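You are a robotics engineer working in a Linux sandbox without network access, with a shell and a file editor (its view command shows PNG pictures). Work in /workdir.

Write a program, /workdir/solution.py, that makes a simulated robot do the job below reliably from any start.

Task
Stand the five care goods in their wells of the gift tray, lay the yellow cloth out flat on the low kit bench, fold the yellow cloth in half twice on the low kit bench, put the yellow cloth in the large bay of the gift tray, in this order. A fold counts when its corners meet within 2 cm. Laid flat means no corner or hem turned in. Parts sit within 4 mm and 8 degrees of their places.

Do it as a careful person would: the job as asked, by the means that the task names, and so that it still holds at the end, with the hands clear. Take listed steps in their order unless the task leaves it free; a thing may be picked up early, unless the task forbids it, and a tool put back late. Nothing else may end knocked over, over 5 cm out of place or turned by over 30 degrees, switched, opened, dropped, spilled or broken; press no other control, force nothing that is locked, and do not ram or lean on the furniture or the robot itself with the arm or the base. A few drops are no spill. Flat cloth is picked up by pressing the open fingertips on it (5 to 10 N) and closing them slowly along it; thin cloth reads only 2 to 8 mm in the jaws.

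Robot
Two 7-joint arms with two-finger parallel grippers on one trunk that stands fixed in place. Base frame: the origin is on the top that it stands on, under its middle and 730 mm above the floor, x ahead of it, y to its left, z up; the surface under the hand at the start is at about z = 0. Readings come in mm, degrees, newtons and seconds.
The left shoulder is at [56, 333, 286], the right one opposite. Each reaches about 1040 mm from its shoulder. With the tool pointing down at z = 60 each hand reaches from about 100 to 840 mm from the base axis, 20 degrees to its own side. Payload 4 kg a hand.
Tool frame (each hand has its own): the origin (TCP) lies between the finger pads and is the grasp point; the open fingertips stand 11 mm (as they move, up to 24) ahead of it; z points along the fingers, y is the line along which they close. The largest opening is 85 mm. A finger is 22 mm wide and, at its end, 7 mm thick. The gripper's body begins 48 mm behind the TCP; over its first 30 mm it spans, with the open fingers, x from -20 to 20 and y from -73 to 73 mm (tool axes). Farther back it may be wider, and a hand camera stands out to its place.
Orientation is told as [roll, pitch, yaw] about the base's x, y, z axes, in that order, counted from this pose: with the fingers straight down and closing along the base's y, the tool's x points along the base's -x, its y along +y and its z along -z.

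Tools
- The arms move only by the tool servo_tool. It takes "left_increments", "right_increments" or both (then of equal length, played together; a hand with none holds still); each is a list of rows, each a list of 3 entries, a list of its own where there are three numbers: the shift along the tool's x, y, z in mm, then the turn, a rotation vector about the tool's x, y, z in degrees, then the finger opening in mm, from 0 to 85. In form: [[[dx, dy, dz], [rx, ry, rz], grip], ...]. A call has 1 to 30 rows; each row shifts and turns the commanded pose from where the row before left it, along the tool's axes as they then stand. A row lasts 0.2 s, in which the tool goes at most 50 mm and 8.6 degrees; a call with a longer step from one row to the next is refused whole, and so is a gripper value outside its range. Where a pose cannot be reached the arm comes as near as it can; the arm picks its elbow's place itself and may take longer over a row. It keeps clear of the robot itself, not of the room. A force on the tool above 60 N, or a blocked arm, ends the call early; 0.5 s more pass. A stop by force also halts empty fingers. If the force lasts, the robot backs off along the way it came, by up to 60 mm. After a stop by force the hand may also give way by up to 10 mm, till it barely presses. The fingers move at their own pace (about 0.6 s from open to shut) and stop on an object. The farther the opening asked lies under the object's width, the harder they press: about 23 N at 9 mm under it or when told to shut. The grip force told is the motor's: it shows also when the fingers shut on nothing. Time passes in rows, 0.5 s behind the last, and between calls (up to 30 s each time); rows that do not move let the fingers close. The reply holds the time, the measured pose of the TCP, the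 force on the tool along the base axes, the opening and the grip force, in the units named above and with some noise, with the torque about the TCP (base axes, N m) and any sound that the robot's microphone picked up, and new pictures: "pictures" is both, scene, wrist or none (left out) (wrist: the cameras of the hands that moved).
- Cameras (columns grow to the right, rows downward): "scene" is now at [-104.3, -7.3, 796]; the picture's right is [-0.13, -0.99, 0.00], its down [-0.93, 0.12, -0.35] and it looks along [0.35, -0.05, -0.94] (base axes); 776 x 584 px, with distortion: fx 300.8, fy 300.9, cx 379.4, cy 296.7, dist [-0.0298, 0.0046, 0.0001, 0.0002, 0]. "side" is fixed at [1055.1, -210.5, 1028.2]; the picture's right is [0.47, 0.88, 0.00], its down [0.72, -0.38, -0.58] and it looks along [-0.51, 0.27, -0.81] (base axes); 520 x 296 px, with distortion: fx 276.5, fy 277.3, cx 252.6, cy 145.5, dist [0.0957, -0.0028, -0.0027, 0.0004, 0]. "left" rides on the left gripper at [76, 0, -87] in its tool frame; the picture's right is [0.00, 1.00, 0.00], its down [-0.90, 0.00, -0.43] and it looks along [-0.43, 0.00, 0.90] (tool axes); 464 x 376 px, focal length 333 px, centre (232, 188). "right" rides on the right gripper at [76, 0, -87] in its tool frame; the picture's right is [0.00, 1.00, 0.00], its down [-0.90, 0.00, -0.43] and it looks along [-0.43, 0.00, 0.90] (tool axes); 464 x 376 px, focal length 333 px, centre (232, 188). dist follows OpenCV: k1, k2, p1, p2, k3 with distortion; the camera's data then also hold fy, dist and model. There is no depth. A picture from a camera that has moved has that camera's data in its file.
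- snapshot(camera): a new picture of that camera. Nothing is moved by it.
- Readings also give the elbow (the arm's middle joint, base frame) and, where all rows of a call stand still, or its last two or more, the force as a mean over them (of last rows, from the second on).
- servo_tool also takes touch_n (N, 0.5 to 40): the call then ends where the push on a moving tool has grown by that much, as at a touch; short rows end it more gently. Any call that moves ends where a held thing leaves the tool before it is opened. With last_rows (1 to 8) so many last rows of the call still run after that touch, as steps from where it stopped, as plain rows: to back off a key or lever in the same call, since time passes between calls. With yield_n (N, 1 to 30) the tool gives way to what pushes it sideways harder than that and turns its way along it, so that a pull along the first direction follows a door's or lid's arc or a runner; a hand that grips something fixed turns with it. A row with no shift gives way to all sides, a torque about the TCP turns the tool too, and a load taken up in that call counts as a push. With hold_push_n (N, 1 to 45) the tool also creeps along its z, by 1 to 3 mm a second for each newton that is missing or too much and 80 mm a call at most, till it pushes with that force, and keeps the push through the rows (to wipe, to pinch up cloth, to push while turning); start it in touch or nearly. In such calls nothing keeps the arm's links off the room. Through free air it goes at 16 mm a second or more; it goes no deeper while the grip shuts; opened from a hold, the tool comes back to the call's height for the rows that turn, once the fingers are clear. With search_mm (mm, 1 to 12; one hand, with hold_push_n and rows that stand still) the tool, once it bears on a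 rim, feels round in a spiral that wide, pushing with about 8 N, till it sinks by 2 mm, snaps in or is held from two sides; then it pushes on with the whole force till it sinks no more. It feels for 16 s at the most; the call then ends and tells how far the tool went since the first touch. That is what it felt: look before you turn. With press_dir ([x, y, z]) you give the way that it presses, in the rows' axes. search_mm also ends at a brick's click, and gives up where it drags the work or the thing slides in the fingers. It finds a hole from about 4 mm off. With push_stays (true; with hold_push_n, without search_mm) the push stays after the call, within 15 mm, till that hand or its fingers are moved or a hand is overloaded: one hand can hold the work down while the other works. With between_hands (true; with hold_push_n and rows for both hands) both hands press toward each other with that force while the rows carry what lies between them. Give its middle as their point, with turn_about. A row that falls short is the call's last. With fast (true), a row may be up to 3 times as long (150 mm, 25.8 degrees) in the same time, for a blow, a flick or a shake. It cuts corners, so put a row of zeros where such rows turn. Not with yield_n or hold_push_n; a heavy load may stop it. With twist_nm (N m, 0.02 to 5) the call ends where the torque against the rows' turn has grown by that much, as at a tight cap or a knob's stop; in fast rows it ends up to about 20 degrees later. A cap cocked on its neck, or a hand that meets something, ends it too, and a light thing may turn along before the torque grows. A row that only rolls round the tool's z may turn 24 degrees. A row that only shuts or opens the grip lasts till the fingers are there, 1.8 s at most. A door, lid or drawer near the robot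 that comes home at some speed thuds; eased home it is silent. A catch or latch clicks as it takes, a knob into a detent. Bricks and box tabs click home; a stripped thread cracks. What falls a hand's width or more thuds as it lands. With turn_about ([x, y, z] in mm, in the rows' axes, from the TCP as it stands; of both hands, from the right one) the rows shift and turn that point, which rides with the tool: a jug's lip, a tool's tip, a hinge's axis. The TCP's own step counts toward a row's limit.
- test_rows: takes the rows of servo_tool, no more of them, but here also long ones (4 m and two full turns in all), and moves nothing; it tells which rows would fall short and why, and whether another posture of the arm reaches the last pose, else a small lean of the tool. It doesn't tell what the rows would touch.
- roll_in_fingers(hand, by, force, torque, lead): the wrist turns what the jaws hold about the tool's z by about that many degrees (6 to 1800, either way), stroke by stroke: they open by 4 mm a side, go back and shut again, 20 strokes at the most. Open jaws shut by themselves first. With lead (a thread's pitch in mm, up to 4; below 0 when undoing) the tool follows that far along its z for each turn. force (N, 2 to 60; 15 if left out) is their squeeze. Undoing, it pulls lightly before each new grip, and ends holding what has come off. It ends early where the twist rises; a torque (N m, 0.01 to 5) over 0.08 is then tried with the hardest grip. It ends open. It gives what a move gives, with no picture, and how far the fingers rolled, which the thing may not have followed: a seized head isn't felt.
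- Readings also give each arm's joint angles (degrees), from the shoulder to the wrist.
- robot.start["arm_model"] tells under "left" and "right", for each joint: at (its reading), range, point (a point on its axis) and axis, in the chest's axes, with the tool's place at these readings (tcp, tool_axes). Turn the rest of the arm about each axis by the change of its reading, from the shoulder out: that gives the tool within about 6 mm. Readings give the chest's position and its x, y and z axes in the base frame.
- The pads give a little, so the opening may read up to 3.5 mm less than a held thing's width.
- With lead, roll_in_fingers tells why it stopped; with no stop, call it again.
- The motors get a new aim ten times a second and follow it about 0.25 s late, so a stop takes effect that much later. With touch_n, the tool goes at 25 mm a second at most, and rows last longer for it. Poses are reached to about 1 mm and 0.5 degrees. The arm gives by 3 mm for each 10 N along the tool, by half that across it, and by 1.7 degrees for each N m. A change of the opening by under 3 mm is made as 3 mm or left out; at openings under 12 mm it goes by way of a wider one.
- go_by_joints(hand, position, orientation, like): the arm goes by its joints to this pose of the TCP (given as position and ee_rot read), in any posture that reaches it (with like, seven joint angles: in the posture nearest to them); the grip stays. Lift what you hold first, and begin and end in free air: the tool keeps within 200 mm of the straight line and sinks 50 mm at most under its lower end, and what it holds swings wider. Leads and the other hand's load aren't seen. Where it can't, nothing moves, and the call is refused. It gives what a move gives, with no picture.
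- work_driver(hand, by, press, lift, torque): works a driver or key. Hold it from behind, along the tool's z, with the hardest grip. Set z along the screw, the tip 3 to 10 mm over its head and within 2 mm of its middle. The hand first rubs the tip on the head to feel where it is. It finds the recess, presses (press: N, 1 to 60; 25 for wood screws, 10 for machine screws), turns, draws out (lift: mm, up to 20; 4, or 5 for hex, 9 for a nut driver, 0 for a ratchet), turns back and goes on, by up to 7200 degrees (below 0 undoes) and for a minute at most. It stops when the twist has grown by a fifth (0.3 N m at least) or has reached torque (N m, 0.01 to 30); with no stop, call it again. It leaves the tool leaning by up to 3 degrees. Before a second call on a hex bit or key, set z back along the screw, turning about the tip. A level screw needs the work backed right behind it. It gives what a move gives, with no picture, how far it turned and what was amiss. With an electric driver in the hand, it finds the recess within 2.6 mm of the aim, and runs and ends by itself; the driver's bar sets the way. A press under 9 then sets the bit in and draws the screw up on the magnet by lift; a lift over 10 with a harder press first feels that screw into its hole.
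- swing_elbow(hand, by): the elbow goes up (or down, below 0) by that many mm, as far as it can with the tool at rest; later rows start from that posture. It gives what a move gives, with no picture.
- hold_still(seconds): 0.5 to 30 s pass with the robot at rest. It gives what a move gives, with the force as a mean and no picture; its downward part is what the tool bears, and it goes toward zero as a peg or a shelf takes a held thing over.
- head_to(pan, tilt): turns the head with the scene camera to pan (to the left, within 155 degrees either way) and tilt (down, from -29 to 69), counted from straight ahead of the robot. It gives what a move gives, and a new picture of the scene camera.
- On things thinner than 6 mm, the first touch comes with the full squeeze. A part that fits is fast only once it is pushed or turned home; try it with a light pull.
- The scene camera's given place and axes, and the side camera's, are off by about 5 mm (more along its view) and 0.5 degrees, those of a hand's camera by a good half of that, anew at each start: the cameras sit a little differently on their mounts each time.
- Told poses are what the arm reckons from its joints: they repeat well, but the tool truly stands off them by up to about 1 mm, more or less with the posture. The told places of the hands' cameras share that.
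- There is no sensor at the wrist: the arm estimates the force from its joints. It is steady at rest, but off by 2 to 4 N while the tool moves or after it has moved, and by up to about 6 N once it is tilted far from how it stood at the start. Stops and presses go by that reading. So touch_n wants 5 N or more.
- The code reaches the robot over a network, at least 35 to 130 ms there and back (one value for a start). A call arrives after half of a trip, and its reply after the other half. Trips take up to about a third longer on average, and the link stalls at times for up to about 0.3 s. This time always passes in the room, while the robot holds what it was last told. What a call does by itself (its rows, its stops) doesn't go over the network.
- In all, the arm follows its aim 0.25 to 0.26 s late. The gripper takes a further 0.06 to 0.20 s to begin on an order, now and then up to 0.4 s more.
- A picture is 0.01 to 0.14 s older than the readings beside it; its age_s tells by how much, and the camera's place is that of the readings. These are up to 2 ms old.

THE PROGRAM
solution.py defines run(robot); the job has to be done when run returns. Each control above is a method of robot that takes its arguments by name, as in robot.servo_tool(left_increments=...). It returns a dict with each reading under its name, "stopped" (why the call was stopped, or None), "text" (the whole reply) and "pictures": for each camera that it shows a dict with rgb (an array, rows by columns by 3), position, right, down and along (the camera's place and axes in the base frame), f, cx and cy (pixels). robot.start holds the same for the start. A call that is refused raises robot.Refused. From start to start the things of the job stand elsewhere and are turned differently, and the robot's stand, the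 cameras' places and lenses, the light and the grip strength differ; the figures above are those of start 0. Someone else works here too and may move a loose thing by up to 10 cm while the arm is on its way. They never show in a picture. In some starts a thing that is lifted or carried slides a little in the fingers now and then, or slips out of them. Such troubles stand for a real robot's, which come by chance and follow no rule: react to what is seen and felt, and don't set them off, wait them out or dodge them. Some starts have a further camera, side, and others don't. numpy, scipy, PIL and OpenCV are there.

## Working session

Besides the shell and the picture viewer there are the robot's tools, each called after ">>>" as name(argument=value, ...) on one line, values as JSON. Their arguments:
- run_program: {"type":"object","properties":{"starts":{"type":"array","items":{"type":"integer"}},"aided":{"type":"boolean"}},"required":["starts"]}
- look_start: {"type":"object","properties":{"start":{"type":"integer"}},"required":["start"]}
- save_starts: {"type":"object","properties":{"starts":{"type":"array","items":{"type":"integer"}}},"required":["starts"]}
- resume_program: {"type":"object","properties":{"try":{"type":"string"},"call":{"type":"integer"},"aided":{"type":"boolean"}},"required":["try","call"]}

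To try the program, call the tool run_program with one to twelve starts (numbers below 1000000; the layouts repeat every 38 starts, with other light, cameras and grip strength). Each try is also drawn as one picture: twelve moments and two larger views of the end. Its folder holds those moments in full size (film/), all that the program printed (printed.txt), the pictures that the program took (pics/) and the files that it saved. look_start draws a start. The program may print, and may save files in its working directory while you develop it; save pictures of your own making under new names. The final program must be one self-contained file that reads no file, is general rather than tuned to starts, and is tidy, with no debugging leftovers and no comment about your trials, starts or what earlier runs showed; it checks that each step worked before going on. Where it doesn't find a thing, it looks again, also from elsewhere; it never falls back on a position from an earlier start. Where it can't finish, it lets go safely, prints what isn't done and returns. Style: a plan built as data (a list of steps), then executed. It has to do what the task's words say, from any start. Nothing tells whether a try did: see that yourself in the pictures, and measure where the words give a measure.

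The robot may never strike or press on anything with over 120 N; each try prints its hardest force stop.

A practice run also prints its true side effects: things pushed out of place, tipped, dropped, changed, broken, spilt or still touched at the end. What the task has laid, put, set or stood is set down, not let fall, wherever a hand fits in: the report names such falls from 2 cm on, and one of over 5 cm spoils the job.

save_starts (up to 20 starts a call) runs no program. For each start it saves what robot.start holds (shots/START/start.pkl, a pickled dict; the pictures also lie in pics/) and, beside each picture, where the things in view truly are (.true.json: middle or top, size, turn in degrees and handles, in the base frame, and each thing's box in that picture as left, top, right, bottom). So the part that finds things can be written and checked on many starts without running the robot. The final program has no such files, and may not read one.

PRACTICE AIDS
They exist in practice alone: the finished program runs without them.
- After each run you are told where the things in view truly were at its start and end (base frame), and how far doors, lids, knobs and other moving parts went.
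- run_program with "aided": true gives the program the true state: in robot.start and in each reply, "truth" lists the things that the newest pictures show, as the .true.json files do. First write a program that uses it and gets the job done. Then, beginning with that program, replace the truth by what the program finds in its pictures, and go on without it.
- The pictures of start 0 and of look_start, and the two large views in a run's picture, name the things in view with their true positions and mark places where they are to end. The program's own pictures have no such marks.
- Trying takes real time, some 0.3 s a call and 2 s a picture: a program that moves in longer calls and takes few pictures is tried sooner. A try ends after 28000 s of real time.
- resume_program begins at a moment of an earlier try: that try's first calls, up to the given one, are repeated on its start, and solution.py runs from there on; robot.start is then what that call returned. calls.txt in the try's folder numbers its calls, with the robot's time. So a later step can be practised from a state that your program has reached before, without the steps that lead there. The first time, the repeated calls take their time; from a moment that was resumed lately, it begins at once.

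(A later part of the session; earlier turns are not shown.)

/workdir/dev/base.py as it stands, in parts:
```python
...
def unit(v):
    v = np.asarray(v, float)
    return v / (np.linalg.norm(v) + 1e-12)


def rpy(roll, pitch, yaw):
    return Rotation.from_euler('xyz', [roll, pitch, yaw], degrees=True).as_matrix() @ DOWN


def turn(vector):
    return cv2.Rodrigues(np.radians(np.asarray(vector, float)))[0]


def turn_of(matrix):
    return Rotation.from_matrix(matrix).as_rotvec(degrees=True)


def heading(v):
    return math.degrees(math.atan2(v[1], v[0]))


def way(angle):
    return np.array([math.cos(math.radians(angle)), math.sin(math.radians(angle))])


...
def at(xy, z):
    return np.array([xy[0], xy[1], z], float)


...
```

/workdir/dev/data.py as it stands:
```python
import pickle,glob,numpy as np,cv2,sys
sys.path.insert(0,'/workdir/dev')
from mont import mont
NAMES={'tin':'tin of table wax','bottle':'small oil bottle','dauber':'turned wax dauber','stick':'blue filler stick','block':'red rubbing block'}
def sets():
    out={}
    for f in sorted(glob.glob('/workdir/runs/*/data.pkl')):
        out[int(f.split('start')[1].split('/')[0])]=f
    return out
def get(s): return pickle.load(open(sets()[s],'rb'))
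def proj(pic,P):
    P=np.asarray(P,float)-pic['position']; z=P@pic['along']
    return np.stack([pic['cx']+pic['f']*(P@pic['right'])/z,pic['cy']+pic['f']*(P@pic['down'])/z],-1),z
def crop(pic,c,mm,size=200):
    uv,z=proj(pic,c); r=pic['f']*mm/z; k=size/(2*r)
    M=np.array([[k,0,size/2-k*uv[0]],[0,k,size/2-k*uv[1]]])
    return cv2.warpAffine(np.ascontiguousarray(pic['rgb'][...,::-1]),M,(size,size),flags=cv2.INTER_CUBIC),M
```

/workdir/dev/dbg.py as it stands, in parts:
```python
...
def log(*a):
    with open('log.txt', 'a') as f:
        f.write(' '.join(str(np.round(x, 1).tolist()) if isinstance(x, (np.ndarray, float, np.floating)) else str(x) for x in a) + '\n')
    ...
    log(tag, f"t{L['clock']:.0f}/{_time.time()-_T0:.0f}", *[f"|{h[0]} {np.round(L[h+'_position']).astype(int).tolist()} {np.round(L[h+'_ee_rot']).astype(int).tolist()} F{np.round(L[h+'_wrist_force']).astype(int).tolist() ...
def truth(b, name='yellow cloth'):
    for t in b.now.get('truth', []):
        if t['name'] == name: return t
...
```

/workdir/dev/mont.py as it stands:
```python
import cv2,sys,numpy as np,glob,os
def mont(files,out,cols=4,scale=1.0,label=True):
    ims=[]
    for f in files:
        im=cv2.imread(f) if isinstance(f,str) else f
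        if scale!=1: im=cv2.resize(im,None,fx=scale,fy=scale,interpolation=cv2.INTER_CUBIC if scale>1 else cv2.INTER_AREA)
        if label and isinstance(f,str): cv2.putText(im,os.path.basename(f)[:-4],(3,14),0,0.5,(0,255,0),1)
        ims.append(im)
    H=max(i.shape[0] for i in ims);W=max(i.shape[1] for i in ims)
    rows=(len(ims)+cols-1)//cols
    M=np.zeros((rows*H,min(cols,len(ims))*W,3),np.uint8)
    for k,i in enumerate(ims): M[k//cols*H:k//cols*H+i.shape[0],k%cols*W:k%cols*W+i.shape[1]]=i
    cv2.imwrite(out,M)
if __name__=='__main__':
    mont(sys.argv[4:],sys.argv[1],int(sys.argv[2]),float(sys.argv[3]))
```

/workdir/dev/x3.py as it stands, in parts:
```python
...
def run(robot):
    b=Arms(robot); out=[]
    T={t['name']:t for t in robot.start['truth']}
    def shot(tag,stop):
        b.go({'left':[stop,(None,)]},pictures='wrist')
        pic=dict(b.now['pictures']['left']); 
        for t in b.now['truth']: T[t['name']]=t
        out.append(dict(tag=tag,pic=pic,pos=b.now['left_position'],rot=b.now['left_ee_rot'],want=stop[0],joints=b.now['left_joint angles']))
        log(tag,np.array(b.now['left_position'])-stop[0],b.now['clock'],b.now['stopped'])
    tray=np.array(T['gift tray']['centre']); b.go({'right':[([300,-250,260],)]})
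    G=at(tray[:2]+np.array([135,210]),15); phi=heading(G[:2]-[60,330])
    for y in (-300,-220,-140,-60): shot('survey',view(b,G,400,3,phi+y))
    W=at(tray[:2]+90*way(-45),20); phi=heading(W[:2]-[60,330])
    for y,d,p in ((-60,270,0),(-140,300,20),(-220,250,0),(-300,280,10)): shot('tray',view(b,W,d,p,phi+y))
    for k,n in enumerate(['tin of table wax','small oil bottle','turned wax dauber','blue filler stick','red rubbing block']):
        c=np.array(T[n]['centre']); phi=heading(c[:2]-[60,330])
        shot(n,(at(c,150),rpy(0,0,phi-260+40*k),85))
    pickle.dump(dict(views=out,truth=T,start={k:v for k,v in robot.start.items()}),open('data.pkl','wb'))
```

View /workdir/dev/a.png

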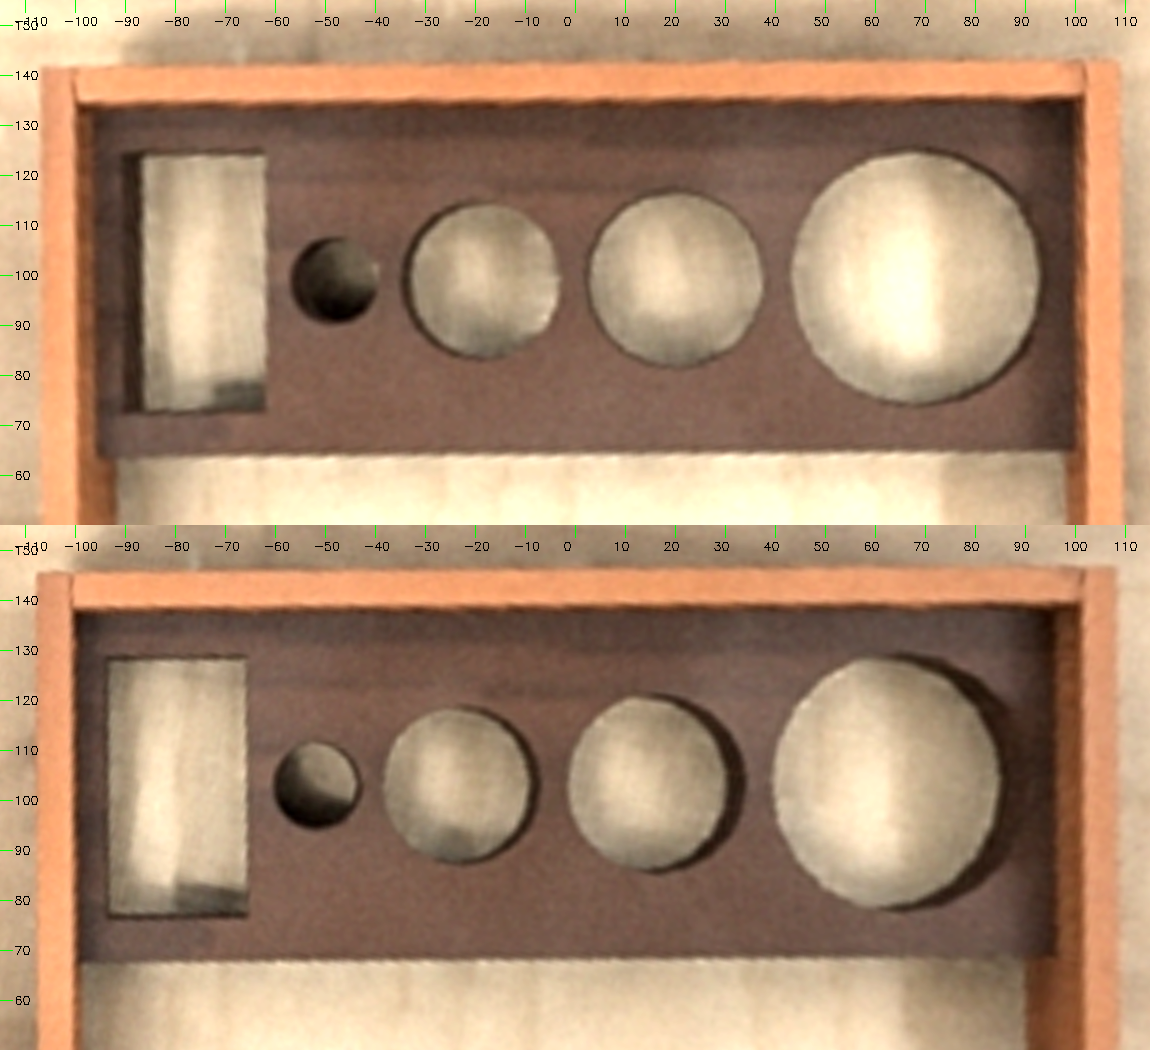

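```bash
cd /workdir && cat > dev/vis.py <<'E'


# ---------------------------------------------------------------- pictures

def sample(image, uv):
    flat = np.asarray(uv, np.float32).reshape(-1, 2)
    count = len(flat)
    flat = np.concatenate([flat, np.zeros((-count % 1024 or 1024, 2), np.float32)]).reshape(-1, 1024, 2)
    values = cv2.remap(image, flat, None, cv2.INTER_LINEAR)
    return values.reshape((-1,) + image.shape[2:])[:count].reshape(np.shape(uv)[:-1] + image.shape[2:])


class View:
    """A picture with its camera. mount is the camera's shift and turn off its told place."""

    def __init__(self, picture, mount=None, tool=None):
        self.rgb = np.asarray(picture['rgb'], np.float32)
        self.focal = np.array([picture['f'], picture.get('fy', picture['f'])])
        self.centre = np.array([picture['cx'], picture['cy']])
        self.dist = picture.get('dist', [0, 0])
        self.told = (np.array(picture['position'], float),
                     Rotation.from_matrix([picture['right'], picture['down'], picture['along']]).as_matrix())
        self.remount(np.zeros(6) if mount is None else mount)
        self.clear = np.zeros(self.rgb.shape[:2], np.uint8)
        self.clear[2:-2, 2:-2] = 1
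        if tool:
            self.hide_fingers(*tool)
        self.tone = np.sqrt(cv2.GaussianBlur(self.rgb, (0, 0), 0.7) / self.rgb.mean((0, 1)) + 0.05)

    def remount(self, mount):
        eye, axes = self.told
        self.eye, self.axes = eye + mount[:3] @ axes, turn(mount[3:]).T @ axes

    def hide_fingers(self, p, R, width):
        tip = tip_length(width)
        for side in (1, -1):
            rings = ((tip + 1.5, 12.5, -1.5, 9.5), (tip - 38, 13, -1.5, 19), (tip - 62, 20, -12, 34))
            points = [[x * half, side * (width / 2 + y), z] for z, half, *ys in rings for y in ys for x in (1, -1)]
            uv = self.project(p + np.array(points) @ R.T)
            cv2.fillConvexPoly(self.clear, cv2.convexHull(uv.round().astype(np.int32)), 0)

    def project(self, points):
        q = (points - self.eye) @ self.axes.T
        xy = q[..., :2] / np.maximum(q[..., 2:], 1.0)
        if self.dist[0]:
            r2 = np.minimum((xy ** 2).sum(-1, keepdims=True), 4.0)
            xy = xy * (1 + self.dist[0] * r2 + self.dist[1] * r2 ** 2)
        return self.centre + self.focal * xy

    def shows(self, uv):
        return sample(self.clear, uv) > 0

    def edges(self, uv, normal, reach):
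        """How far along each normal the clearest edge lies, in pixels, and its strength."""
        steps = np.arange(-reach - 1, reach + 1.01, 0.5)
        line = uv[:, None] + steps[:, None] * normal[:, None]
        side = normal[:, None, ::-1] * [1, -1]
        tone = (sample(self.tone, line) + sample(self.tone, line + side) + sample(self.tone, line - side)) / 3
        change = tone[:, 2:] - tone[:, :-2]
        grey = change.mean(-1)
        slope = np.sqrt(grey ** 2 + 6 * ((change - grey[..., None]) ** 2).sum(-1))
        peak = (slope[:, 1:-1] >= slope[:, :-2]) & (slope[:, 1:-1] >= slope[:, 2:])
        worth = peak * np.sqrt(slope[:, 1:-1]) * np.exp(-0.5 * (steps[2:-2] / reach) ** 2)
        best, n = worth.argmax(1) + 1, np.arange(len(uv))
        a, b, c = slope[n, best - 1], slope[n, best], slope[n, best + 1]
        shift = steps[best + 1] + 0.25 * np.clip((a - c) / np.minimum(a - 2 * b + c, -1e-9), -1, 1)
        return shift, b * peak.any(1)


def tip_length(width):
    return float(np.interp(width, [0, 30, 45, 60, 85], [24, 23.5, 22, 19, 11]))


def fit_edges(shape, p, R, views, freedom, reaches=(5, 3, 2, 1.5), mount=None):
    """Moves a shape's pose until its outline lies on the edges in the pictures.

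    freedom: expected error of the shift (base axes) and of the turn; with mount, the camera's too.
    Returns the pose and the share of the outline that has an edge on it."""
    p, moved, support = np.array(p, float), np.zeros(12), 0.0
    sigma = np.concatenate([freedom, [3, 3, 3, 0.4, 0.4, 0.4] if mount is not None else [1e-4] * 6])
    for reach in reaches:
        slopes, shifts, strengths = [], [], []
        for view in views:
            points, tangents = shape.outline((view.eye - p) @ R)
            points, tangents = points @ R.T, tangents @ R.T
            uv = view.project(p + points)
            along = view.project(p + points + 0.1 * tangents) - uv
            normal = along[:, ::-1] * [1, -1] / (np.linalg.norm(along, axis=1, keepdims=True) + 1e-9)
            seen = view.shows(uv + (reach + 1) * normal) & view.shows(uv - (reach + 1) * normal)
            if not seen.any():
                continue
            points, uv, normal = points[seen], uv[seen], normal[seen]
            shift, strength = view.edges(uv, normal, reach)
            q = (p + points - view.eye) @ view.axes.T
            g = np.column_stack([normal, -(normal * q[:, :2]).sum(1) / q[:, 2]]) * view.focal[0] / q[:, 2:]
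            pull = g @ view.axes
            slopes.append(np.hstack([pull, np.radians(np.cross(points, pull)), -g, -np.radians(np.cross(q, g))]))
            shifts.append(shift)
            strengths.append(strength)
        if not slopes:
            break
        J, shift = np.vstack(slopes), np.concatenate(shifts)
        strength = np.clip(np.concatenate(strengths) / 0.04, 0, 1)
        step = np.zeros(12)
        for scale in (reach, reach / 2, reach / 4, reach / 4):
            weight = strength / (1 + ((shift - J @ step) / scale) ** 2) ** 2
            step = np.linalg.solve(J.T * weight @ J + np.diag(sigma ** -2.0), J.T @ (weight * shift) - moved / sigma ** 2)
        moved += step
        p, R = p + step[:3], turn(step[3:6]) @ R
        support = float(np.mean(strength * np.exp(-0.5 * ((shift - J @ step) / 0.8) ** 2)))
        if mount is not None:
            mount += step[6:]
            for view in views:
                view.remount(mount)
    return p, R, support


# ---------------------------------------------------------------- shapes

def circle(count):
    angles = np.linspace(0, 2 * math.pi, count, endpoint=False)
    return np.column_stack([np.cos(angles), np.sin(angles)])


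def frame(half_a, half_b, step):
    """Points round a rectangle, clear of its corners, and their outward normals."""
    points, normals = [], []
    for n in ([1, 0], [-1, 0], [0, 1], [0, -1]):
        length = (half_b if n[0] else half_a) - 3
        for t in np.linspace(-length, length, int(2 * length / step) + 2):
            points.append([n[0] * half_a + abs(n[1]) * t, n[1] * half_b + abs(n[0]) * t])
            normals.append(n)
    return np.array(points), np.array(normals, float)


class Tray:
    """x runs along the row of wells toward the tin's, y from the wells toward the large bay."""
    HALF, WALL, RIM, FLOOR, INSERT, ROW, SPLIT = (105, 143), 8, 26, 6, 20, -101, -65
    WELLS = {'block': (-78, 14, 26), 'stick': (-50, 9), 'dauber': (-20, 16), 'bottle': (18, 18), 'tin': (66, 26)}

    def __init__(self):
        walls = [frame(*self.HALF, 6) + (0, self.RIM)]
        points, normals = frame(self.HALF[0] - self.WALL, self.HALF[1] - self.WALL, 6)
        walls.append((points, -normals, np.where(points[:, 1] < self.SPLIT, self.INSERT, self.FLOOR), self.RIM))
        split = np.column_stack([np.linspace(-85, 85, 30), np.full(30, self.SPLIT)])
        walls.append((split, np.tile([0.0, 1.0], (30, 1)), self.FLOOR, self.INSERT))
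        for x, *size in self.WELLS.values():
            points, normals = frame(*size, 3) if len(size) == 2 else (size[0] * circle(2 * int(size[0])), circle(2 * int(size[0])))
            walls.append((points + [x, self.ROW], -normals, self.FLOOR, self.INSERT))
        self.walls = np.vstack([np.column_stack([p, n, foot + 0 * p[:, 0], top + 0 * p[:, 0]]) for p, n, foot, top in walls])

    def outline(self, eye):
        xy, normal, foot, top = self.walls[:, :2], self.walls[:, 2:4], self.walls[:, 4], self.walls[:, 5]
        faces_eye = ((eye[:2] - xy) * normal).sum(1) > 0
        return np.column_stack([xy, np.where(faces_eye, foot, top)]), np.column_stack([-normal[:, 1], normal[:, 0], 0 * top])
E
cat > dev/t1.py <<'E'
import sys; sys.path.insert(0,'/workdir/dev')
from data import *
exec(open('/workdir/dev/base.py').read()+open('/workdir/dev/vis.py').read())
np.set_printoptions(precision=2,suppress=True,linewidth=170)
def views(d,mount=None): return [View(v['pic'],mount,(np.array(v['pos']),rpy(*v['rot']),85)) for v in d['views']]
def calib(d,idx=range(8),tray=None):
    V=views(d); m=np.zeros(6); c=d['truth']['gift tray']['centre']
    p,R,sup=fit_edges(tray or Tray(),at(c,0),turn([0,0,45]),[V[i] for i in idx],[10,10,1,0.1,0.1,3],(6,5,4,3,2,1.5,1.5),m)
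    for v in V: v.remount(m)
    return V,m,p,R,sup
if __name__=='__main__':
  res=[]
  for s in sets():
    d=get(s); V,m,p,R,sup=calib(d); _,m2,p2,R2,_=calib(d,range(4,8))
    print(s,m,p-at(d['truth']['gift tray']['centre'],0),turn_of(R),round(sup,2),'|',p2-p)
    T=Tray()
    for v in V[4:8]:
        pts,tan=T.outline((v.eye-p)@R); P=p+pts@R.T; uv=v.project(P); n3=np.column_stack([T.walls[:,2:4],0*pts[:,0]])
        al=v.project(P+0.1*tan@R.T)-uv; n=al[:,::-1]*[1,-1]; n/=np.linalg.norm(n,axis=1,keepdims=True)
        k=((v.project(P+n3@R.T)-uv)*n).sum(1); sh,st=v.edges(uv,n,2); ok=v.shows(uv)&(st>0.05)
        e=(v.eye-p)@R-pts; slope=(e[:,:2]*T.walls[:,2:4]).sum(1)/e[:,2]
        res.append(np.column_stack([T.walls,pts[:,2],sh/k,slope])[ok])
  r=np.vstack(res)
  for name,(x,*size) in Tray.WELLS.items():
    k=(abs(r[:,0]-x)<size[0]+.1)&(abs(r[:,1]+101)<size[-1]+.1); q=r[k]; top=q[:,6]>10
    A=np.column_stack([q[:,2],q[:,3],-np.ones(len(q)),-q[:,8]*top,-q[:,8]*~top]); w=np.ones(len(q))
    for i in range(5): c=np.linalg.lstsq(A*w[:,None],q[:,7]*w,rcond=None)[0]; w=1/(1+((q[:,7]-A@c)/.4)**2)
    print(name,'dx dy dr dztop dzfoot',c,np.median(abs(q[:,7]-A@c)))
  for nm,k in (('outer a',abs(r[:,0])==105),('outer b',r[:,1]==-143),('inner a',abs(r[:,0])==97),('inner b',r[:,1]==-135),('split',(r[:,1]==-65)&(r[:,3]==1))):
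    for z in np.unique(r[k,6]): q=r[k&(r[:,6]==z)]; print(nm,z,len(q),np.median(q[:,7]).round(2),np.median(q[:,8]).round(2))
  im=np.ascontiguousarray(V[8].rgb[...,::-1]).astype('u1'); im[V[8].clear==0]//=2; im[V[8].clear==0,2]+=90; cv2.imwrite('/workdir/dev/a.png',im)
E
python3 dev/t1.py
```

```text
0 [ 0.42  1.01  6.    0.03 -0.12  0.08] [-0.17 -0.05  0.03] [-0.    0.01 44.96] 0.65 | [-0.12  0.07  0.62]
12 [ 3.05  3.28  3.86  0.07  0.07 -0.06] [-0.39  0.01 -0.68] [ 0.09  0.12 44.93] 0.62 | [-0.17 -0.27 -0.01]
13 [ 1.29  0.69 -0.86 -0.61  0.17 -0.48] [ 0.87 -0.8  -0.93] [ 0.01 -0.   45.37] 0.39 | [0.19 2.01 0.19]
17 [ 0.09  2.91  1.6   0.26 -0.03  0.87] [ 0.17 -0.51 -0.3 ] [ 0.01  0.04 44.64] 0.62 | [-1.14 -0.81  0.29]
18 [ 1.44  2.14  5.33  0.21 -0.09  0.16] [-0.24  0.45  0.04] [-0.02  0.01 44.98] 0.65 | [-0.65 -0.56  0.41]
25 [ 0.03  0.29  2.28 -0.    0.04  0.38] [0.22 0.32 0.4 ] [ 0.08  0.12 44.81] 0.64 | [-0.46 -0.39 -0.31]
30 [-0.81 -1.55 -0.53  0.08  0.02  0.19] [-0.38  0.13 -0.99] [ 0.05  0.11 44.89] 0.66 | [-0.53 -0.35  0.21]
34 [-1.18  3.   -0.88  0.19  0.23 -0.07] [ 0.46  0.48 -0.35] [ 0.08  0.07 45.01] 0.61 | [0.04 0.25 0.34]
36 [ 1.06  4.48  3.34 -0.23 -0.18  0.17] [ 0.24  1.09 -0.54] [ 0.13  0.11 44.75] 0.63 | [ 0.82 -1.02  3.31]
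7 [ 1.76  2.01  1.52  0.03  0.05 -0.18] [-0.03  0.16 -0.38] [ 0.05  0.07 44.97] 0.62 | [ 0.06  0.31 -0.06]
8 [ 0.01 -1.01 -3.08  0.25 -0.15  0.21] [ 0.27  0.11 -1.19] [ 0.06  0.09 44.74] 0.63 | [-0.28 -0.18  0.4 ]
block dx dy dr dztop dzfoot [ 0.04  0.11  0.11 -1.85  2.11] 0.1835533822685192
stick dx dy dr dztop dzfoot [ 0.16  0.11 -0.41 -1.39  2.08] 0.22949243774661623
dauber dx dy dr dztop dzfoot [-1.02  0.14 -0.4  -2.01  2.33] 0.19424841961280442
bottle dx dy dr dztop dzfoot [-0.14  0.06 -0.45 -2.29  2.57] 0.19758091214092338
tin dx dy dr dztop dzfoot [ 0.79  0.04 -0.35 -1.79  1.86] 0.20775806289513477
outer a 26.0 2471 -0.09 -0.46
outer b 0.0 316 -0.42 0.21
outer b 26.0 1150 -0.07 -0.17
inner a 6.0 1759 -1.45 0.4
inner a 20.0 986 -0.04 0.42
inner b 20.0 1082 -0.15 0.14
inner b 26.0 330 -0.43 -0.27
split 6.0 207 -1.62 0.33
split 20.0 808 -1.35 -0.13
```

```bash
cd /workdir && sed -i "s/(105, 143), 8, 26, 6, 20, -101, -65/(105, 143), 8, 26, 8, 18, -101, -66.5/; s/'dauber': (-20, 16)/'dauber': (-21, 16)/; s/'tin': (66, 26)/'tin': (66.8, 26)/" dev/vis.py && python3 dev/t1.py
```

```text
0 [ 0.72  0.21  6.23 -0.11 -0.16 -0.02] [-0.36  0.04 -0.01] [ 0.01  0.06 45.05] 0.77 | [-0.15 -0.1   0.24]
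12 [ 3.18  2.23  3.97 -0.11  0.05 -0.19] [-0.58 -0.11 -0.86] [ 0.02  0.16 45.07] 0.77 | [-0.15 -0.12  0.13]
13 [ 1.96  0.99 -2.04 -0.36  0.16 -1.23] [ 0.51 -0.32 -0.29] [ 0.01  0.09 46.08] 0.44 | [ 0.82  0.82 -0.39]
17 [ 0.52  1.62  1.68  0.06 -0.11  0.7 ] [-0.18 -0.62 -0.77] [-0.01  0.11 44.78] 0.76 | [-1.1  -1.08  0.03]
18 [ 1.39  1.46  5.28  0.09 -0.09  0.09] [-0.33  0.51  0.03] [ 0.    0.03 44.96] 0.79 | [-0.31 -0.29 -0.12]
25 [ 0.56 -1.18  3.68 -0.24 -0.06  0.13] [-0.17  0.34 -0.67] [ 0.01  0.12 45.01] 0.75 | [-0.37 -0.4   0.49]
30 [-0.15 -2.71 -0.17 -0.13 -0.1  -0.03] [-0.74  0.03 -1.27] [ 0.01  0.13 45.07] 0.76 | [-0.15 -0.07  0.48]
34 [-0.88  1.19 -0.63 -0.13  0.18 -0.35] [-0.02  0.4  -0.5 ] [ 0.09  0.15 45.21] 0.75 | [0.44 0.43 0.19]
36 [ 1.55  2.87  4.31 -0.49 -0.27 -0.09] [-0.14  0.85 -1.77] [ 0.05  0.08 45.02] 0.76 | [ 0.89 -0.19  4.74]
7 [ 2.3   0.96  1.83 -0.15 -0.03 -0.36] [-0.38  0.27 -0.76] [ 0.03  0.1  45.04] 0.76 | [0.45 0.48 0.03]
8 [ 0.07 -2.66 -2.37 -0.04 -0.15 -0.02] [-0.19 -0.1  -1.63] [ 0.04  0.08 45.02] 0.76 | [-0.26 -0.22  0.34]
block dx dy dr dztop dzfoot [ 0.02 -0.12  0.09 -0.24 -0.04] 0.15086108625590672
stick dx dy dr dztop dzfoot [ 0.09 -0.13 -0.38  0.26 -0.06] 0.17690854023450212
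dauber dx dy dr dztop dzfoot [-0.02 -0.1  -0.34 -0.32  0.06] 0.16365807996145004
bottle dx dy dr dztop dzfoot [-0.11 -0.13 -0.41 -0.65  0.29] 0.1705493944584973
tin dx dy dr dztop dzfoot [ 0.05 -0.13 -0.36 -0.22 -0.06] 0.1796535653086906
outer a 26.0 2481 -0.08 -0.46
outer b 0.0 279 -0.14 0.22
outer b 26.0 1150 0.07 -0.16
inner a 8.0 1899 -0.83 0.4
inner a 18.0 981 -0.79 0.42
inner b 18.0 989 -0.98 0.13
inner b 26.0 334 -0.83 -0.28
```

View /workdir/dev/a.png

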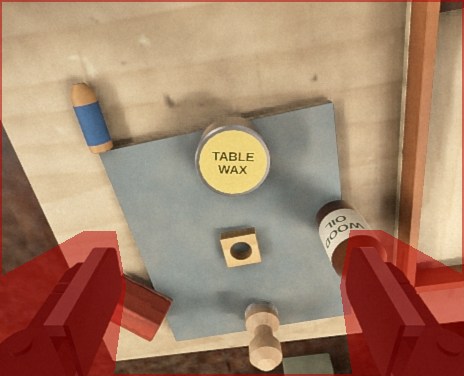

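```bash
cd /workdir && python3 - <<'E'
s=open('dev/vis.py').read()
s=s.replace("(105, 143), 8, 26, 8, 18, -101, -66.5","(105, 143), 7, 26, 8, 18, -101, -66")
s=s.replace("""        peak = (slope[:, 1:-1] >= slope[:, :-2])""","""        n = np.arange(len(uv))
        if reach > 4:
            grid = np.mgrid[-reach:reach + 1, -reach:reach + 1].reshape(2, -1).T
            shifts = grid[np.linalg.norm(grid, axis=1) <= reach] @ normal.T
            under = slope[n, np.rint(2 * (shifts + reach) + 1).astype(int)]
            best = np.sqrt(under).sum(1).argmax()
            return shifts[best], under[best]
        peak = (slope[:, 1:-1] >= slope[:, :-2])""")
s=s.replace("best, n = worth.argmax(1) + 1, np.arange(len(uv))","best = worth.argmax(1) + 1")
s=s.replace('''        """How far along each normal the clearest edge lies, in pixels, and its strength."""''','''        """How far along each normal the clearest edge lies, in pixels, and its strength.

        Over a long reach the whole outline is shifted as one."""''')
open('dev/vis.py','w').write(s)
E
sed -i 's/(6,5,4,3,2,1.5,1.5)/(14,6,3,2,1.5,1.5)/; s/==97/==98/; s/==-135/==-136/; s/==-65/==-66/' dev/t1.py; python3 dev/t1.py; cat > dev/t2.py <<'E'
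from t1 import *
ims=[]
for s,k,z,yaw in ((17,'dauber',14,None),(36,'dauber',14,None),(8,'stick',8,None),(7,'bottle',17,None),(17,'block',26,None),(7,'block',26,None)):
    d=get(s); V,m,*_=calib(d); v=V[[x['tag'] for x in d['views']].index(NAMES[k])]; t=d['truth'][NAMES[k]]; print(s,k,t)
    a,b=np.meshgrid(np.arange(-45,45,0.2),np.arange(45,-45,-0.2))
    y=t['yaw']
    P=np.concatenate([np.array(t['centre'][:2])+a[...,None]*way(y)+b[...,None]*way(y+90),np.full(a.shape+(1,),z)],-1)
    im=np.ascontiguousarray(sample(v.rgb,v.project(P))[...,::-1]).astype('u1')
    for x in range(-40,41,10):
        for y in range(-40,41,10): cv2.circle(im,((x+45)*5,(y+45)*5),2 if x==0 or y==0 else 1,(0,255,0),-1)
    ims.append(im)
mont(ims,'/workdir/dev/a.png',3,1)
E
cd dev && python3 t2.py
```

```text
0 [ 0.38  0.42  5.19 -0.11 -0.12 -0.02] [-0.36 -0.29  0.34] [-0.04 -0.08 45.09] 0.86 | [-0.02 -0.   -0.43]
12 [ 3.23  2.25  3.39 -0.12  0.04 -0.18] [-0.48 -0.23 -0.54] [ 0.08  0.06 45.04] 0.87 | [-0.18 -0.2  -0.56]
13 [ 1.07  4.9  -1.36 -0.46  0.33 -0.1 ] [ 0.51  0.49 -0.98] [ 0.   -0.   44.99] 0.87 | [ 0.26  0.28 -0.18]
17 [ 0.23  1.87  0.42  0.08 -0.09  0.74] [-0.23 -0.97 -0.46] [-0.08 -0.06 44.83] 0.83 | [-0.95 -0.99 -0.79]
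18 [ 1.07  1.5   4.13  0.09 -0.06  0.15] [-0.44  0.2   0.38] [ 0.1  -0.13 45.  ] 0.85 | [-0.28 -0.25 -0.5 ]
25 [ 0.45 -0.66  2.68 -0.17 -0.04  0.19] [-0.06  0.23 -0.21] [ 0.03  0.02 44.94] 0.87 | [-0.34 -0.3   0.29]
30 [-0.57 -2.61 -0.84 -0.12 -0.03  0.07] [-0.68  0.03 -0.91] [ 0.06 -0.05 45.  ] 0.87 | [ 0.02  0.05 -0.02]
34 [-1.13  1.2  -1.11 -0.13  0.22 -0.28] [ 0.2   0.28 -0.45] [ 0.04  0.06 45.15] 0.88 | [0.58 0.62 0.24]
36 [ 1.39  2.91  3.93 -0.48 -0.24 -0.04] [ 0.02  0.78 -1.76] [ 0.02 -0.01 44.95] 0.88 | [-0.31 -0.33 -0.14]
7 [ 2.35  0.87  1.6  -0.18 -0.04 -0.33] [-0.33  0.2  -0.76] [ 0.   -0.05 45.01] 0.86 | [ 0.65  0.63 -0.25]
8 [ 0.04 -2.3  -3.09  0.03 -0.17  0.05] [ 0.03 -0.1  -1.57] [ 0.02  0.01 44.88] 0.87 | [-0.26 -0.28 -0.18]
block dx dy dr dztop dzfoot [ 0.    0.01  0.15 -0.19 -0.04] 0.14713667243521833
stick dx dy dr dztop dzfoot [ 0.15  0.02 -0.35  0.29 -0.11] 0.17230566541514808
dauber dx dy dr dztop dzfoot [ 0.08  0.02 -0.32 -0.38  0.05] 0.16448604549792128
bottle dx dy dr dztop dzfoot [ 0.06  0.   -0.38 -0.71  0.17] 0.16176523666204762
tin dx dy dr dztop dzfoot [ 0.27  0.01 -0.32 -0.34 -0.31] 0.16171456412717922
outer a 26.0 2634 0.05 -0.46
outer b 0.0 307 -0.15 0.22
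outer b 26.0 1188 -0.02 -0.16
inner a 8.0 1950 0.0 0.41
inner a 18.0 1028 0.01 0.42
inner b 18.0 1085 -0.31 0.14
inner b 26.0 363 0.18 -0.28
split 8.0 330 -0.03 0.33
split 18.0 966 -0.05 -0.14
17 dauber {'name': 'turned wax dauber', 'centre': [505.0, 413.0, 14.0], 'size': [30.0, 30.0, 53.0], 'yaw': 48.0, 'tilt': 93, 'foot_top_z': [-8.0, 36.0]}
36 dauber {'name': 'turned wax dauber', 'centre': [476.0, 742.0, 14.0], 'size': [30.0, 30.0, 53.0], 'yaw': -47.0, 'tilt': 93, 'foot_top_z': [-8.0, 36.0]}
8 stick {'name': 'blue filler stick', 'centre': [575.0, 571.0, 8.0], 'size': [16.0, 16.0, 47.0], 'yaw': 46.0, 'tilt': 90, 'foot_top_z': [-3.0, 19.0]}
7 bottle {'name': 'small oil bottle', 'centre': [588.0, 504.0, 17.0], 'size': [34.0, 34.0, 83.0], 'yaw': -141.0, 'tilt': 90, 'foot_top_z': [-6.0, 41.0]}
17 block {'name': 'red rubbing block', 'centre': [542.0, 646.0, 13.0], 'size': [26.0, 50.0, 30.0], 'yaw': 23.0, 'tilt': 90, 'foot_top_z': [0.0, 26.0]}
7 block {'name': 'red rubbing block', 'centre': [403.0, 728.0, 13.0], 'size': [26.0, 50.0, 30.0], 'yaw': -44.0, 'tilt': 90, 'foot_top_z': [0.0, 26.0]}
```

View /workdir/dev/a.png

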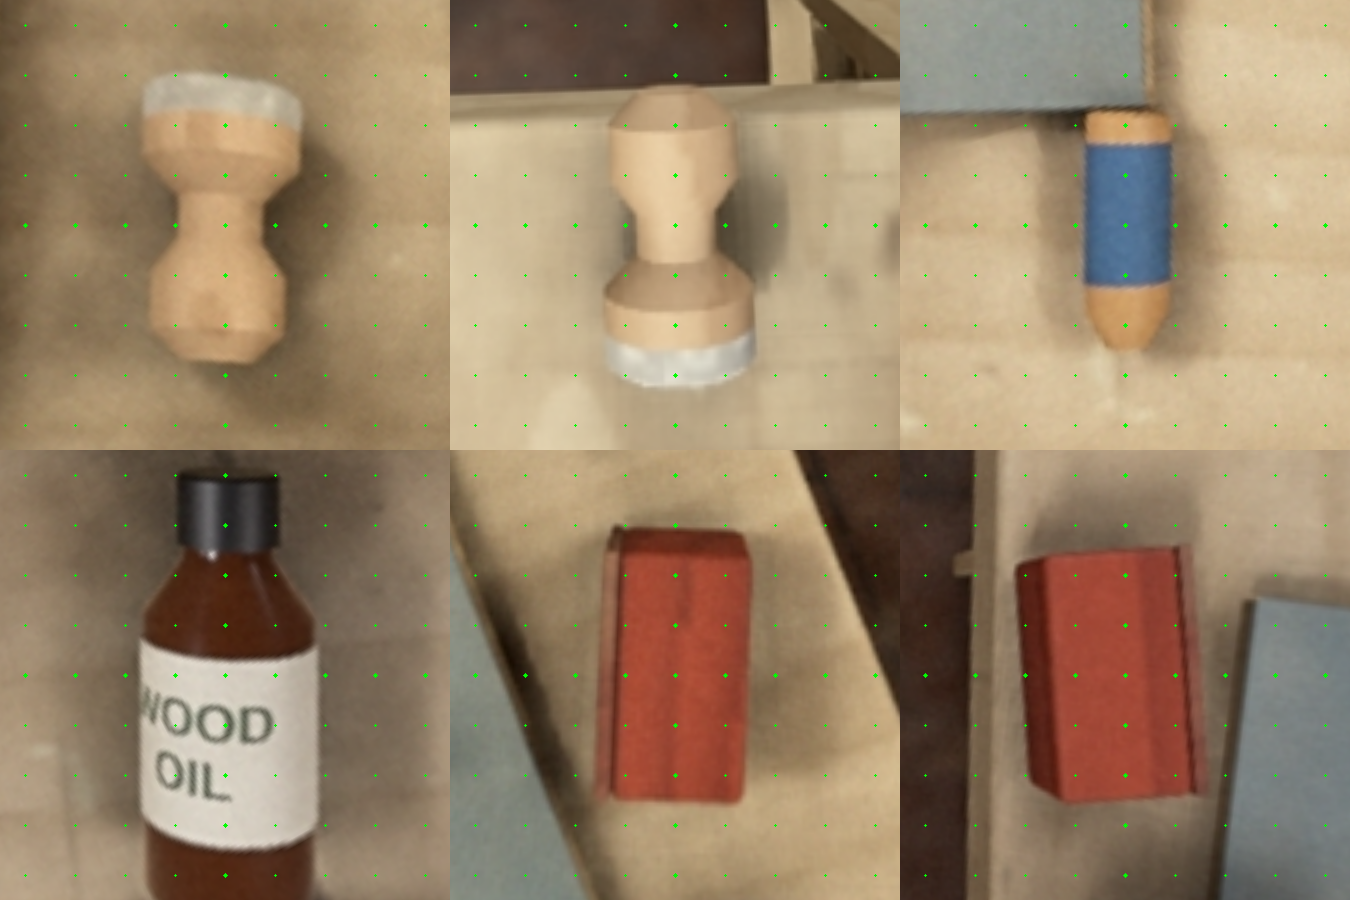

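```bash
cd /workdir && cat >> dev/vis.py <<'E'


class Turned:
    """A round thing; its profile is a list of (height, radius, colour of the stretch up to there)."""
    round = True

    def __init__(self, profile):
        heights, self.radii = np.array([row[:2] for row in profile], float).T
        self.height, self.radius = heights.max(), self.radii.max()
        self.size = np.array([2 * self.radius, 2 * self.radius, self.height])
        self.heights = heights - self.height / 2
        self.colours = [row[2] for row in profile[1:]]
        steps = np.column_stack([np.diff(self.heights), -np.diff(self.radii)])
        self.lengths = np.linalg.norm(steps, axis=1)
        self.normals = steps / self.lengths[:, None]
        self.hull = np.vstack([np.column_stack([r * circle(16), np.full(16, z)]) for z, r in zip(self.heights, self.radii) if r])
        points, normals, colours = [], [], []
        spacing = math.sqrt(self.radius * (self.radius + self.height)) / 5
        for i, colour in enumerate(self.colours):
            count = max(1, round(self.lengths[i] / spacing))
            for t in (np.arange(count) + 0.5) / count:
                z, r = (np.interp(i + t, np.arange(len(profile)), v) for v in (self.heights, self.radii))
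                ring = circle(max(1, round(2 * math.pi * r * self.lengths[i] / count / spacing ** 2))) @ turn([0, 0, 137 * len(points)])[:2, :2]
                points += [[r * x, r * y, z] for x, y in ring]
                normals += [[self.normals[i, 0] * x, self.normals[i, 0] * y, self.normals[i, 1]] for x, y in ring]
                colours += [colour] * len(ring)
        self.skin = np.array(points), np.array(normals), np.array([list(COLOURS).index(c) for c in colours])

    def outline(self, eye):
        points, tangents = [], []
        for i, (out, up) in enumerate(self.normals):
            z, r = self.heights[i], self.radii[i]
            if i:
                ring = circle(int(2.2 * r) + 8)
                ahead = np.column_stack([ring @ eye[:2] - r, np.full(len(ring), eye[2] - z)])
                below, above = ahead @ self.normals[i - 1] > 0, ahead @ self.normals[i] > 0
                ring = ring[(below | above) if self.colours[i - 1] != self.colours[i] else (below != above)]
                points += [[r * x, r * y, z] for x, y in ring]
                tangents += [[-y, x, 0] for x, y in ring]
            cosine = (r * out - (eye[2] - z) * up) / (out * np.linalg.norm(eye[:2]) + 1e-9)
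            if abs(cosine) < 1:
                count = int(self.lengths[i] / 3)
                for side in (1, -1):
                    x, y = way(heading(eye) + side * math.degrees(math.acos(cosine)))
                    tangent = np.array([-up * x, -up * y, out])
                    points += [[r * x, r * y, z] + tangent * self.lengths[i] * (k + 0.5) / count for k in range(count)]
                    tangents += [tangent] * count
        points, tangents = np.array(points), np.array(tangents)
        rays = points[:, None] + np.arange(3, self.height, 3)[:, None] * unit(eye)
        walls = np.interp(rays[..., 2], self.heights + 1e-6 * np.arange(len(self.heights)), self.radii)
        free = (np.linalg.norm(rays[..., :2], axis=-1) > walls - 0.7).all(1)
        return points[free], tangents[free]


class Box:
    """A block, longest along its y, with its edges eased by a millimetre."""
    round = False

    def __init__(self, size, colour):
        self.size = np.array(size, float)
        self.height, self.radius = size[2], math.hypot(size[0], size[1]) / 2
        signs = np.array([[x, y, z] for x in (1, -1) for y in (1, -1) for z in (1, -1)])
        self.hull = np.vstack([signs * (self.size / 2 - 1 + np.eye(3)[k]) for k in range(3)])
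        points, normals = [], []
        for n in np.vstack([np.eye(3), -np.eye(3)]):
            ticks = [[half * n[k]] if n[k] else np.linspace(3 - half, half - 3, int(half / 4) + 1) for k, half in enumerate(self.size / 2)]
            face = np.stack(np.meshgrid(*ticks), -1).reshape(-1, 3)
            points += list(face)
            normals += [n] * len(face)
        self.skin = np.array(points), np.array(normals), np.full(len(points), list(COLOURS).index(colour))

    def outline(self, eye):
        axes = np.linalg.svd(eye[None])[2]
        q = (self.hull - eye) @ axes.T
        corners = self.hull[cv2.convexHull((1000 * q[:, 1:] / q[:, :1]).astype(np.float32), returnPoints=False)[:, 0]]
        points, tangents = [], []
        for a, b in zip(corners, np.roll(corners, 1, 0)):
            count = int(np.linalg.norm(b - a) / 2.5)
            points += [a + (b - a) * (k + 1) / (count + 1) for k in range(count)]
            tangents += [unit(b - a)] * count
        return np.array(points), np.array(tangents)


COLOURS = dict.fromkeys(['red', 'blue', 'wax', 'beech', 'felt', 'glass', 'paper', 'black', 'label', 'metal'])
GOODS = {
    'tin': Turned([(0, 0, None), (0, 25, 'metal'), (25, 25, 'metal'), (26, 24, 'metal'), (26, 21.5, 'metal'), (26, 0, 'label')]),
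    'bottle': Turned([(0, 0, None), (0, 14, 'glass'), (3, 17, 'glass'), (13, 17, 'glass'), (49, 17, 'paper'), (55, 17, 'glass'),
                      (67, 8, 'glass'), (69, 8, 'glass'), (69, 10, 'black'), (83, 10, 'black'), (83, 0, 'black')]),
    'dauber': Turned([(0, 0, None), (0, 15, 'felt'), (7, 15, 'felt'), (14, 15, 'beech'), (21, 8, 'beech'), (30, 8, 'beech'),
                      (38, 13, 'beech'), (47, 13, 'beech'), (53, 7, 'beech'), (53, 0, 'beech')]),
    'stick': Turned([(0, 0, None), (0, 8, 'wax'), (6, 8, 'wax'), (34, 8, 'blue'), (38, 8, 'wax'), (47, 4, 'wax'), (47, 0, 'wax')]),
    'block': Box((26, 50, 30), 'red')}
E
cat > dev/t3.py <<'E'
from t1 import *
import pickle
stats={k:[] for k in list(COLOURS)+['bench','board','cloth','rim','floor','insert','bay','socket']}
poses={}
for s in sets():
    d=get(s); V,m,tp,tR,_=calib(d); tags=[x['tag'] for x in d['views']]
    g=np.stack(np.meshgrid(np.arange(-150,400,12.),np.arange(-300,300,12.)),-1).reshape(-1,2)
    loc=np.column_stack([g,0*g[:,0]]); P=tp+loc@tR.T
    ok=((abs(g[:,0])>125)|(abs(g[:,1])>165))&(g[:,1]<170)&(g[:,0]<360)
    refs=[]
    for v in V:
        uv=v.project(P[ok]); k=v.shows(uv); c=sample(v.rgb,uv[k]); 
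        c=c[(c[:,0]>c[:,2]*1.1)&(c[:,0]<c[:,2]*1.9)&(c[:,1]>70)]
        refs.append(np.median(c,0) if len(c)>20 else np.full(3,np.nan))
    refs=np.array(refs); print(s,np.nanmedian(refs,0),'G',refs[:,1].round(),'a',(100*np.log(refs[:,0]/refs[:,1])).round())
    ref=np.nanmedian(refs[:8],0)
    def add(name,v,P):
        uv=v.project(P); k=v.shows(uv); c=np.log((sample(v.rgb,uv[k])+4)/(ref+4))
        stats[name].append(np.column_stack([c[:,1],c[:,0]-c[:,1],c[:,1]-c[:,2]]))
    for k,sh in GOODS.items():
        t=d['truth'][NAMES[k]]; vs=V[:4]+[V[tags.index(NAMES[k])]]; best=None
        for az in ([0] if t['tilt']==0 else range(0,360,30)):
            if k=='block': R0=tiltR=turn(t['tilt']*at(way(az),0))@turn([0,0,t['yaw']])
            else: R0=turn(t['tilt']*at(way(az),0))
            r=fit_edges(sh,t['centre'],R0,vs,[2,2,2,8,8,8],(4,3,2,1.5))
            if best is None or r[2]>best[2]: best=r
        p,R,sup=best; poses[s,k]=(p,R)
        e=p-t['centre']; tl=math.degrees(math.acos(R[2,2]))
        if np.abs(e).max()>1.8 or abs(tl-t['tilt'])>3 or sup<0.6: print('   ',k,e,round(tl),t['tilt'],round(sup,2))
        pts,nr,col=sh.skin
        for v in vs:
            P=p+pts@R.T; f=(nr@R.T)@unit(v.eye-p)>0.35
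            for c in set(col): add(list(COLOURS)[c],v,P[f&(col==c)])
    bd=d['truth']['care goods board']; rng=np.random.default_rng(0)
    for v in V[:4]+V[8:]:
        add('board',v,at(bd['centre'],9)+(rng.uniform(-1,1,(100,3))*[80,90,0])@turn([0,0,bd['yaw']]).T)
        add('socket',v,at(bd['centre'],19)+np.column_stack([circle(10)*12,np.zeros(10)]))
        add('cloth',v,at(d['truth']['yellow cloth']['centre'],20)+rng.uniform(-1,1,(100,3))*[40,40,0])
        add('bench',v,(tp+loc@tR.T)[ok][::5])
        add('bay',v,tp+(rng.uniform(-1,1,(100,3))*[80,80,0]+[0,35,8])@tR.T)
        add('insert',v,tp+(rng.uniform(-1,1,(100,3))*[80,2,0]+[0,-70,18])@tR.T)
        add('rim',v,tp+np.column_stack([frame(101.5,139.5,10)[0],np.full(len(frame(101.5,139.5,10)[0]),26)])@tR.T)
        add('floor',v,np.array([300,900,0])+rng.uniform(-1,1,(100,3))*[80,80,0])
pickle.dump(poses,open('poses.pkl','wb'))
for k,v in stats.items():
    v=np.vstack(v); q=np.percentile(v,[10,25,50,75,90],axis=0); print(f'{k:7s}',q[:,0],q[:,1],q[:,2])
E
cd dev && python3 t3.py
```

```text
0 [170.03 147.2  117.27] G [135. 148. 147. 140. 153. 158. 139. 165. 148. 145. 144. 147. 150.] a [14. 14. 14. 15. 14. 14. 14. 14. 14. 14. 17. 14. 14.]
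    bottle [ 0.42 -0.89  1.78] 94 90 0.54
12 [181.46 158.12 122.68] G [145. 161. 153. 154. 162. 166. 158. 169. 158. 154. 164. 150. 156.] a [16. 16. 16. 16. 15. 16. 15. 15. 10. 16. 16. 16. 15.]
    bottle [ 0.42 -0.14 -2.5 ] 91 90 0.5
13 [153.99 138.1  112.63] G [135. 133. 144. 133. 147. 126. 138. 138. 153. 150. 137. 142. 162.] a [11. 12. 12. 12. 11. 11. 11. 11. 15. 11. 11. 13. 12.]
    tin [0.01 0.45 0.78] 4 0 0.53
17 [173.6  150.26 115.19] G [141. 150. 149. 158. 154. 150. 157. 175. 142. 146. 148. 159. 150.] a [15. 14. 15. 17. 14. 16. 15. 15. 12. 16. 16. 13. 14.]
    tin [-0.   -0.92  0.25] 3 0 0.53
18 [156.44 138.45 121.38] G [141. 138. 133. 136. 163. 139. 153. 161. 133. 136. 146. 131. 138.] a [12. 12. 20. 11. 25. 26. 25. 25.  8. 11.  7.  9. 10.]
    tin [-0.7   0.44  1.67] 6 0 0.54
25 [205.81 177.13 138.49] G [167. 182. 164. 176. 170. 187. 183. 178. 177. 189. 166. 175. 180.] a [16. 16. 16. 16. 15. 16. 15. 15. 15. 15. 17. 16. 15.]
    tin [ 0.18 -1.28 -1.23] 4 0 0.57
30 [213.1  189.23 150.32] G [173. 162. 188. 191. 204. 189. 193. 188. 203. 189. 198. 195. 181.] a [12. 13. 12. 12. 11. 12. 11. 11. 12. 12. 12. 12. 14.]
34 [208.62 180.25 144.95] G [168. 159. 180. 181. 201. 180. 192. 190. 174. 171. 194. 180. 173.] a [16. 15. 15. 15. 14. 15. 14. 14. 14. 15. 15. 16. 15.]
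    tin [0.52 1.22 0.37] 2 0 0.5
36 [175.78 156.48 123.03] G [147. 154. 147. 156. 159. 151. 161. 170. 146. 160. 167. 145. 161.] a [12. 11. 11. 12. 11. 12. 10. 11. 11. 10. 11. 10. 10.]
    tin [ 0.56  0.97 -0.14] 2 0 0.58
7 [169.48 147.37 120.68] G [144. 142. 147. 144. 153. 154. 151. 144. 152. 137. 148. 142. 157.] a [14. 14. 14. 15. 14. 14. 14. 14. 15. 14. 15. 15. 13.]
    tin [-0.49  0.21 -0.29] 17 20 0.66
    bottle [-0.5  -0.37 -0.16] 93 90 0.57
8 [189.64 165.13 130.07] G [159. 162. 158. 154. 171. 166. 165. 174. 175. 161. 165. 162. 188.] a [16. 15. 15. 15. 14. 15. 14. 14. 14. 16. 14. 15. 14.]
    block [ 1.23 -0.27 -1.93] 13 13 0.86
red     [-1.24 -0.96 -0.66 -0.57 -0.5 ] [0.33 0.47 0.55 0.61 0.7 ] [-0.02  0.    0.03  0.08  0.15]
blue    [-1.12 -0.97 -0.78 -0.54 -0.43] [-0.49 -0.47 -0.41 -0.28 -0.09] [-0.53 -0.5  -0.48 -0.41 -0.29]
wax     [-0.54 -0.36 -0.21 -0.09  0.01] [0.06 0.11 0.15 0.17 0.19] [-0.    0.12  0.19  0.24  0.27]
beech   [-0.33 -0.1   0.03  0.12  0.2 ] [0.01 0.04 0.06 0.08 0.11] [-0.    0.01  0.03  0.06  0.11]
felt    [-0.51 -0.38 -0.17  0.04  0.21] [-0.09 -0.08 -0.07 -0.05 -0.02] [-0.15 -0.14 -0.12 -0.1  -0.05]
glass   [-1.34 -1.23 -1.08 -0.84 -0.54] [0.01 0.12 0.28 0.43 0.49] [-0.1   0.02  0.16  0.3   0.37]
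paper   [-1.   -0.14  0.06  0.23  0.38] [-0.11 -0.09 -0.07 -0.03  0.26] [-0.13 -0.11 -0.09 -0.05  0.11]
black   [-1.48 -1.26 -1.13 -0.8  -0.56] [-0.11 -0.1  -0.07 -0.03  0.06] [-0.22 -0.2  -0.18 -0.09  0.  ]
label   [0.04 0.16 0.23 0.27 0.33] [-0.05 -0.03 -0.01  0.    0.03] [0.21 0.26 0.29 0.32 0.39]
metal   [-0.74 -0.63 -0.46 -0.2   0.1 ] [-0.2  -0.17 -0.11 -0.05 -0.01] [-0.2  -0.18 -0.14 -0.04  0.07]
bench   [-0.44 -0.2  -0.08  0.02  0.13] [-0.19 -0.16 -0.02  0.02  0.06] [-0.19 -0.18 -0.02  0.02  0.18]
board   [-0.42 -0.21 -0.11 -0.05  0.02] [-0.2  -0.19 -0.17 -0.14 -0.02] [-0.2  -0.19 -0.18 -0.15  0.01]
cloth   [-0.65 -0.29 -0.12 -0.    0.07] [0.02 0.05 0.07 0.09 0.12] [0.18 0.3  0.44 0.51 0.58]
rim     [-0.32 -0.27 -0.22 -0.15 -0.1 ] [0.2  0.22 0.24 0.25 0.27] [0.08 0.11 0.13 0.16 0.19]
floor   [-1.29 -1.13 -0.96 -0.82 -0.7 ] [0.13 0.15 0.18 0.22 0.26] [0.03 0.05 0.09 0.13 0.18]
insert  [-0.89 -0.82 -0.75 -0.67 -0.62] [0.09 0.1  0.12 0.14 0.16] [-0.08 -0.07 -0.04 -0.01  0.02]
bay     [0.05 0.13 0.19 0.26 0.3 ] [-0.06 -0.05 -0.04 -0.03  0.  ] [-0.05 -0.04 -0.03 -0.02  0.01]
socket  [0.03 0.1  0.16 0.21 0.25] [-0.01  0.02  0.05  0.07  0.09] [0.07 0.1  0.13 0.15 0.19]
```

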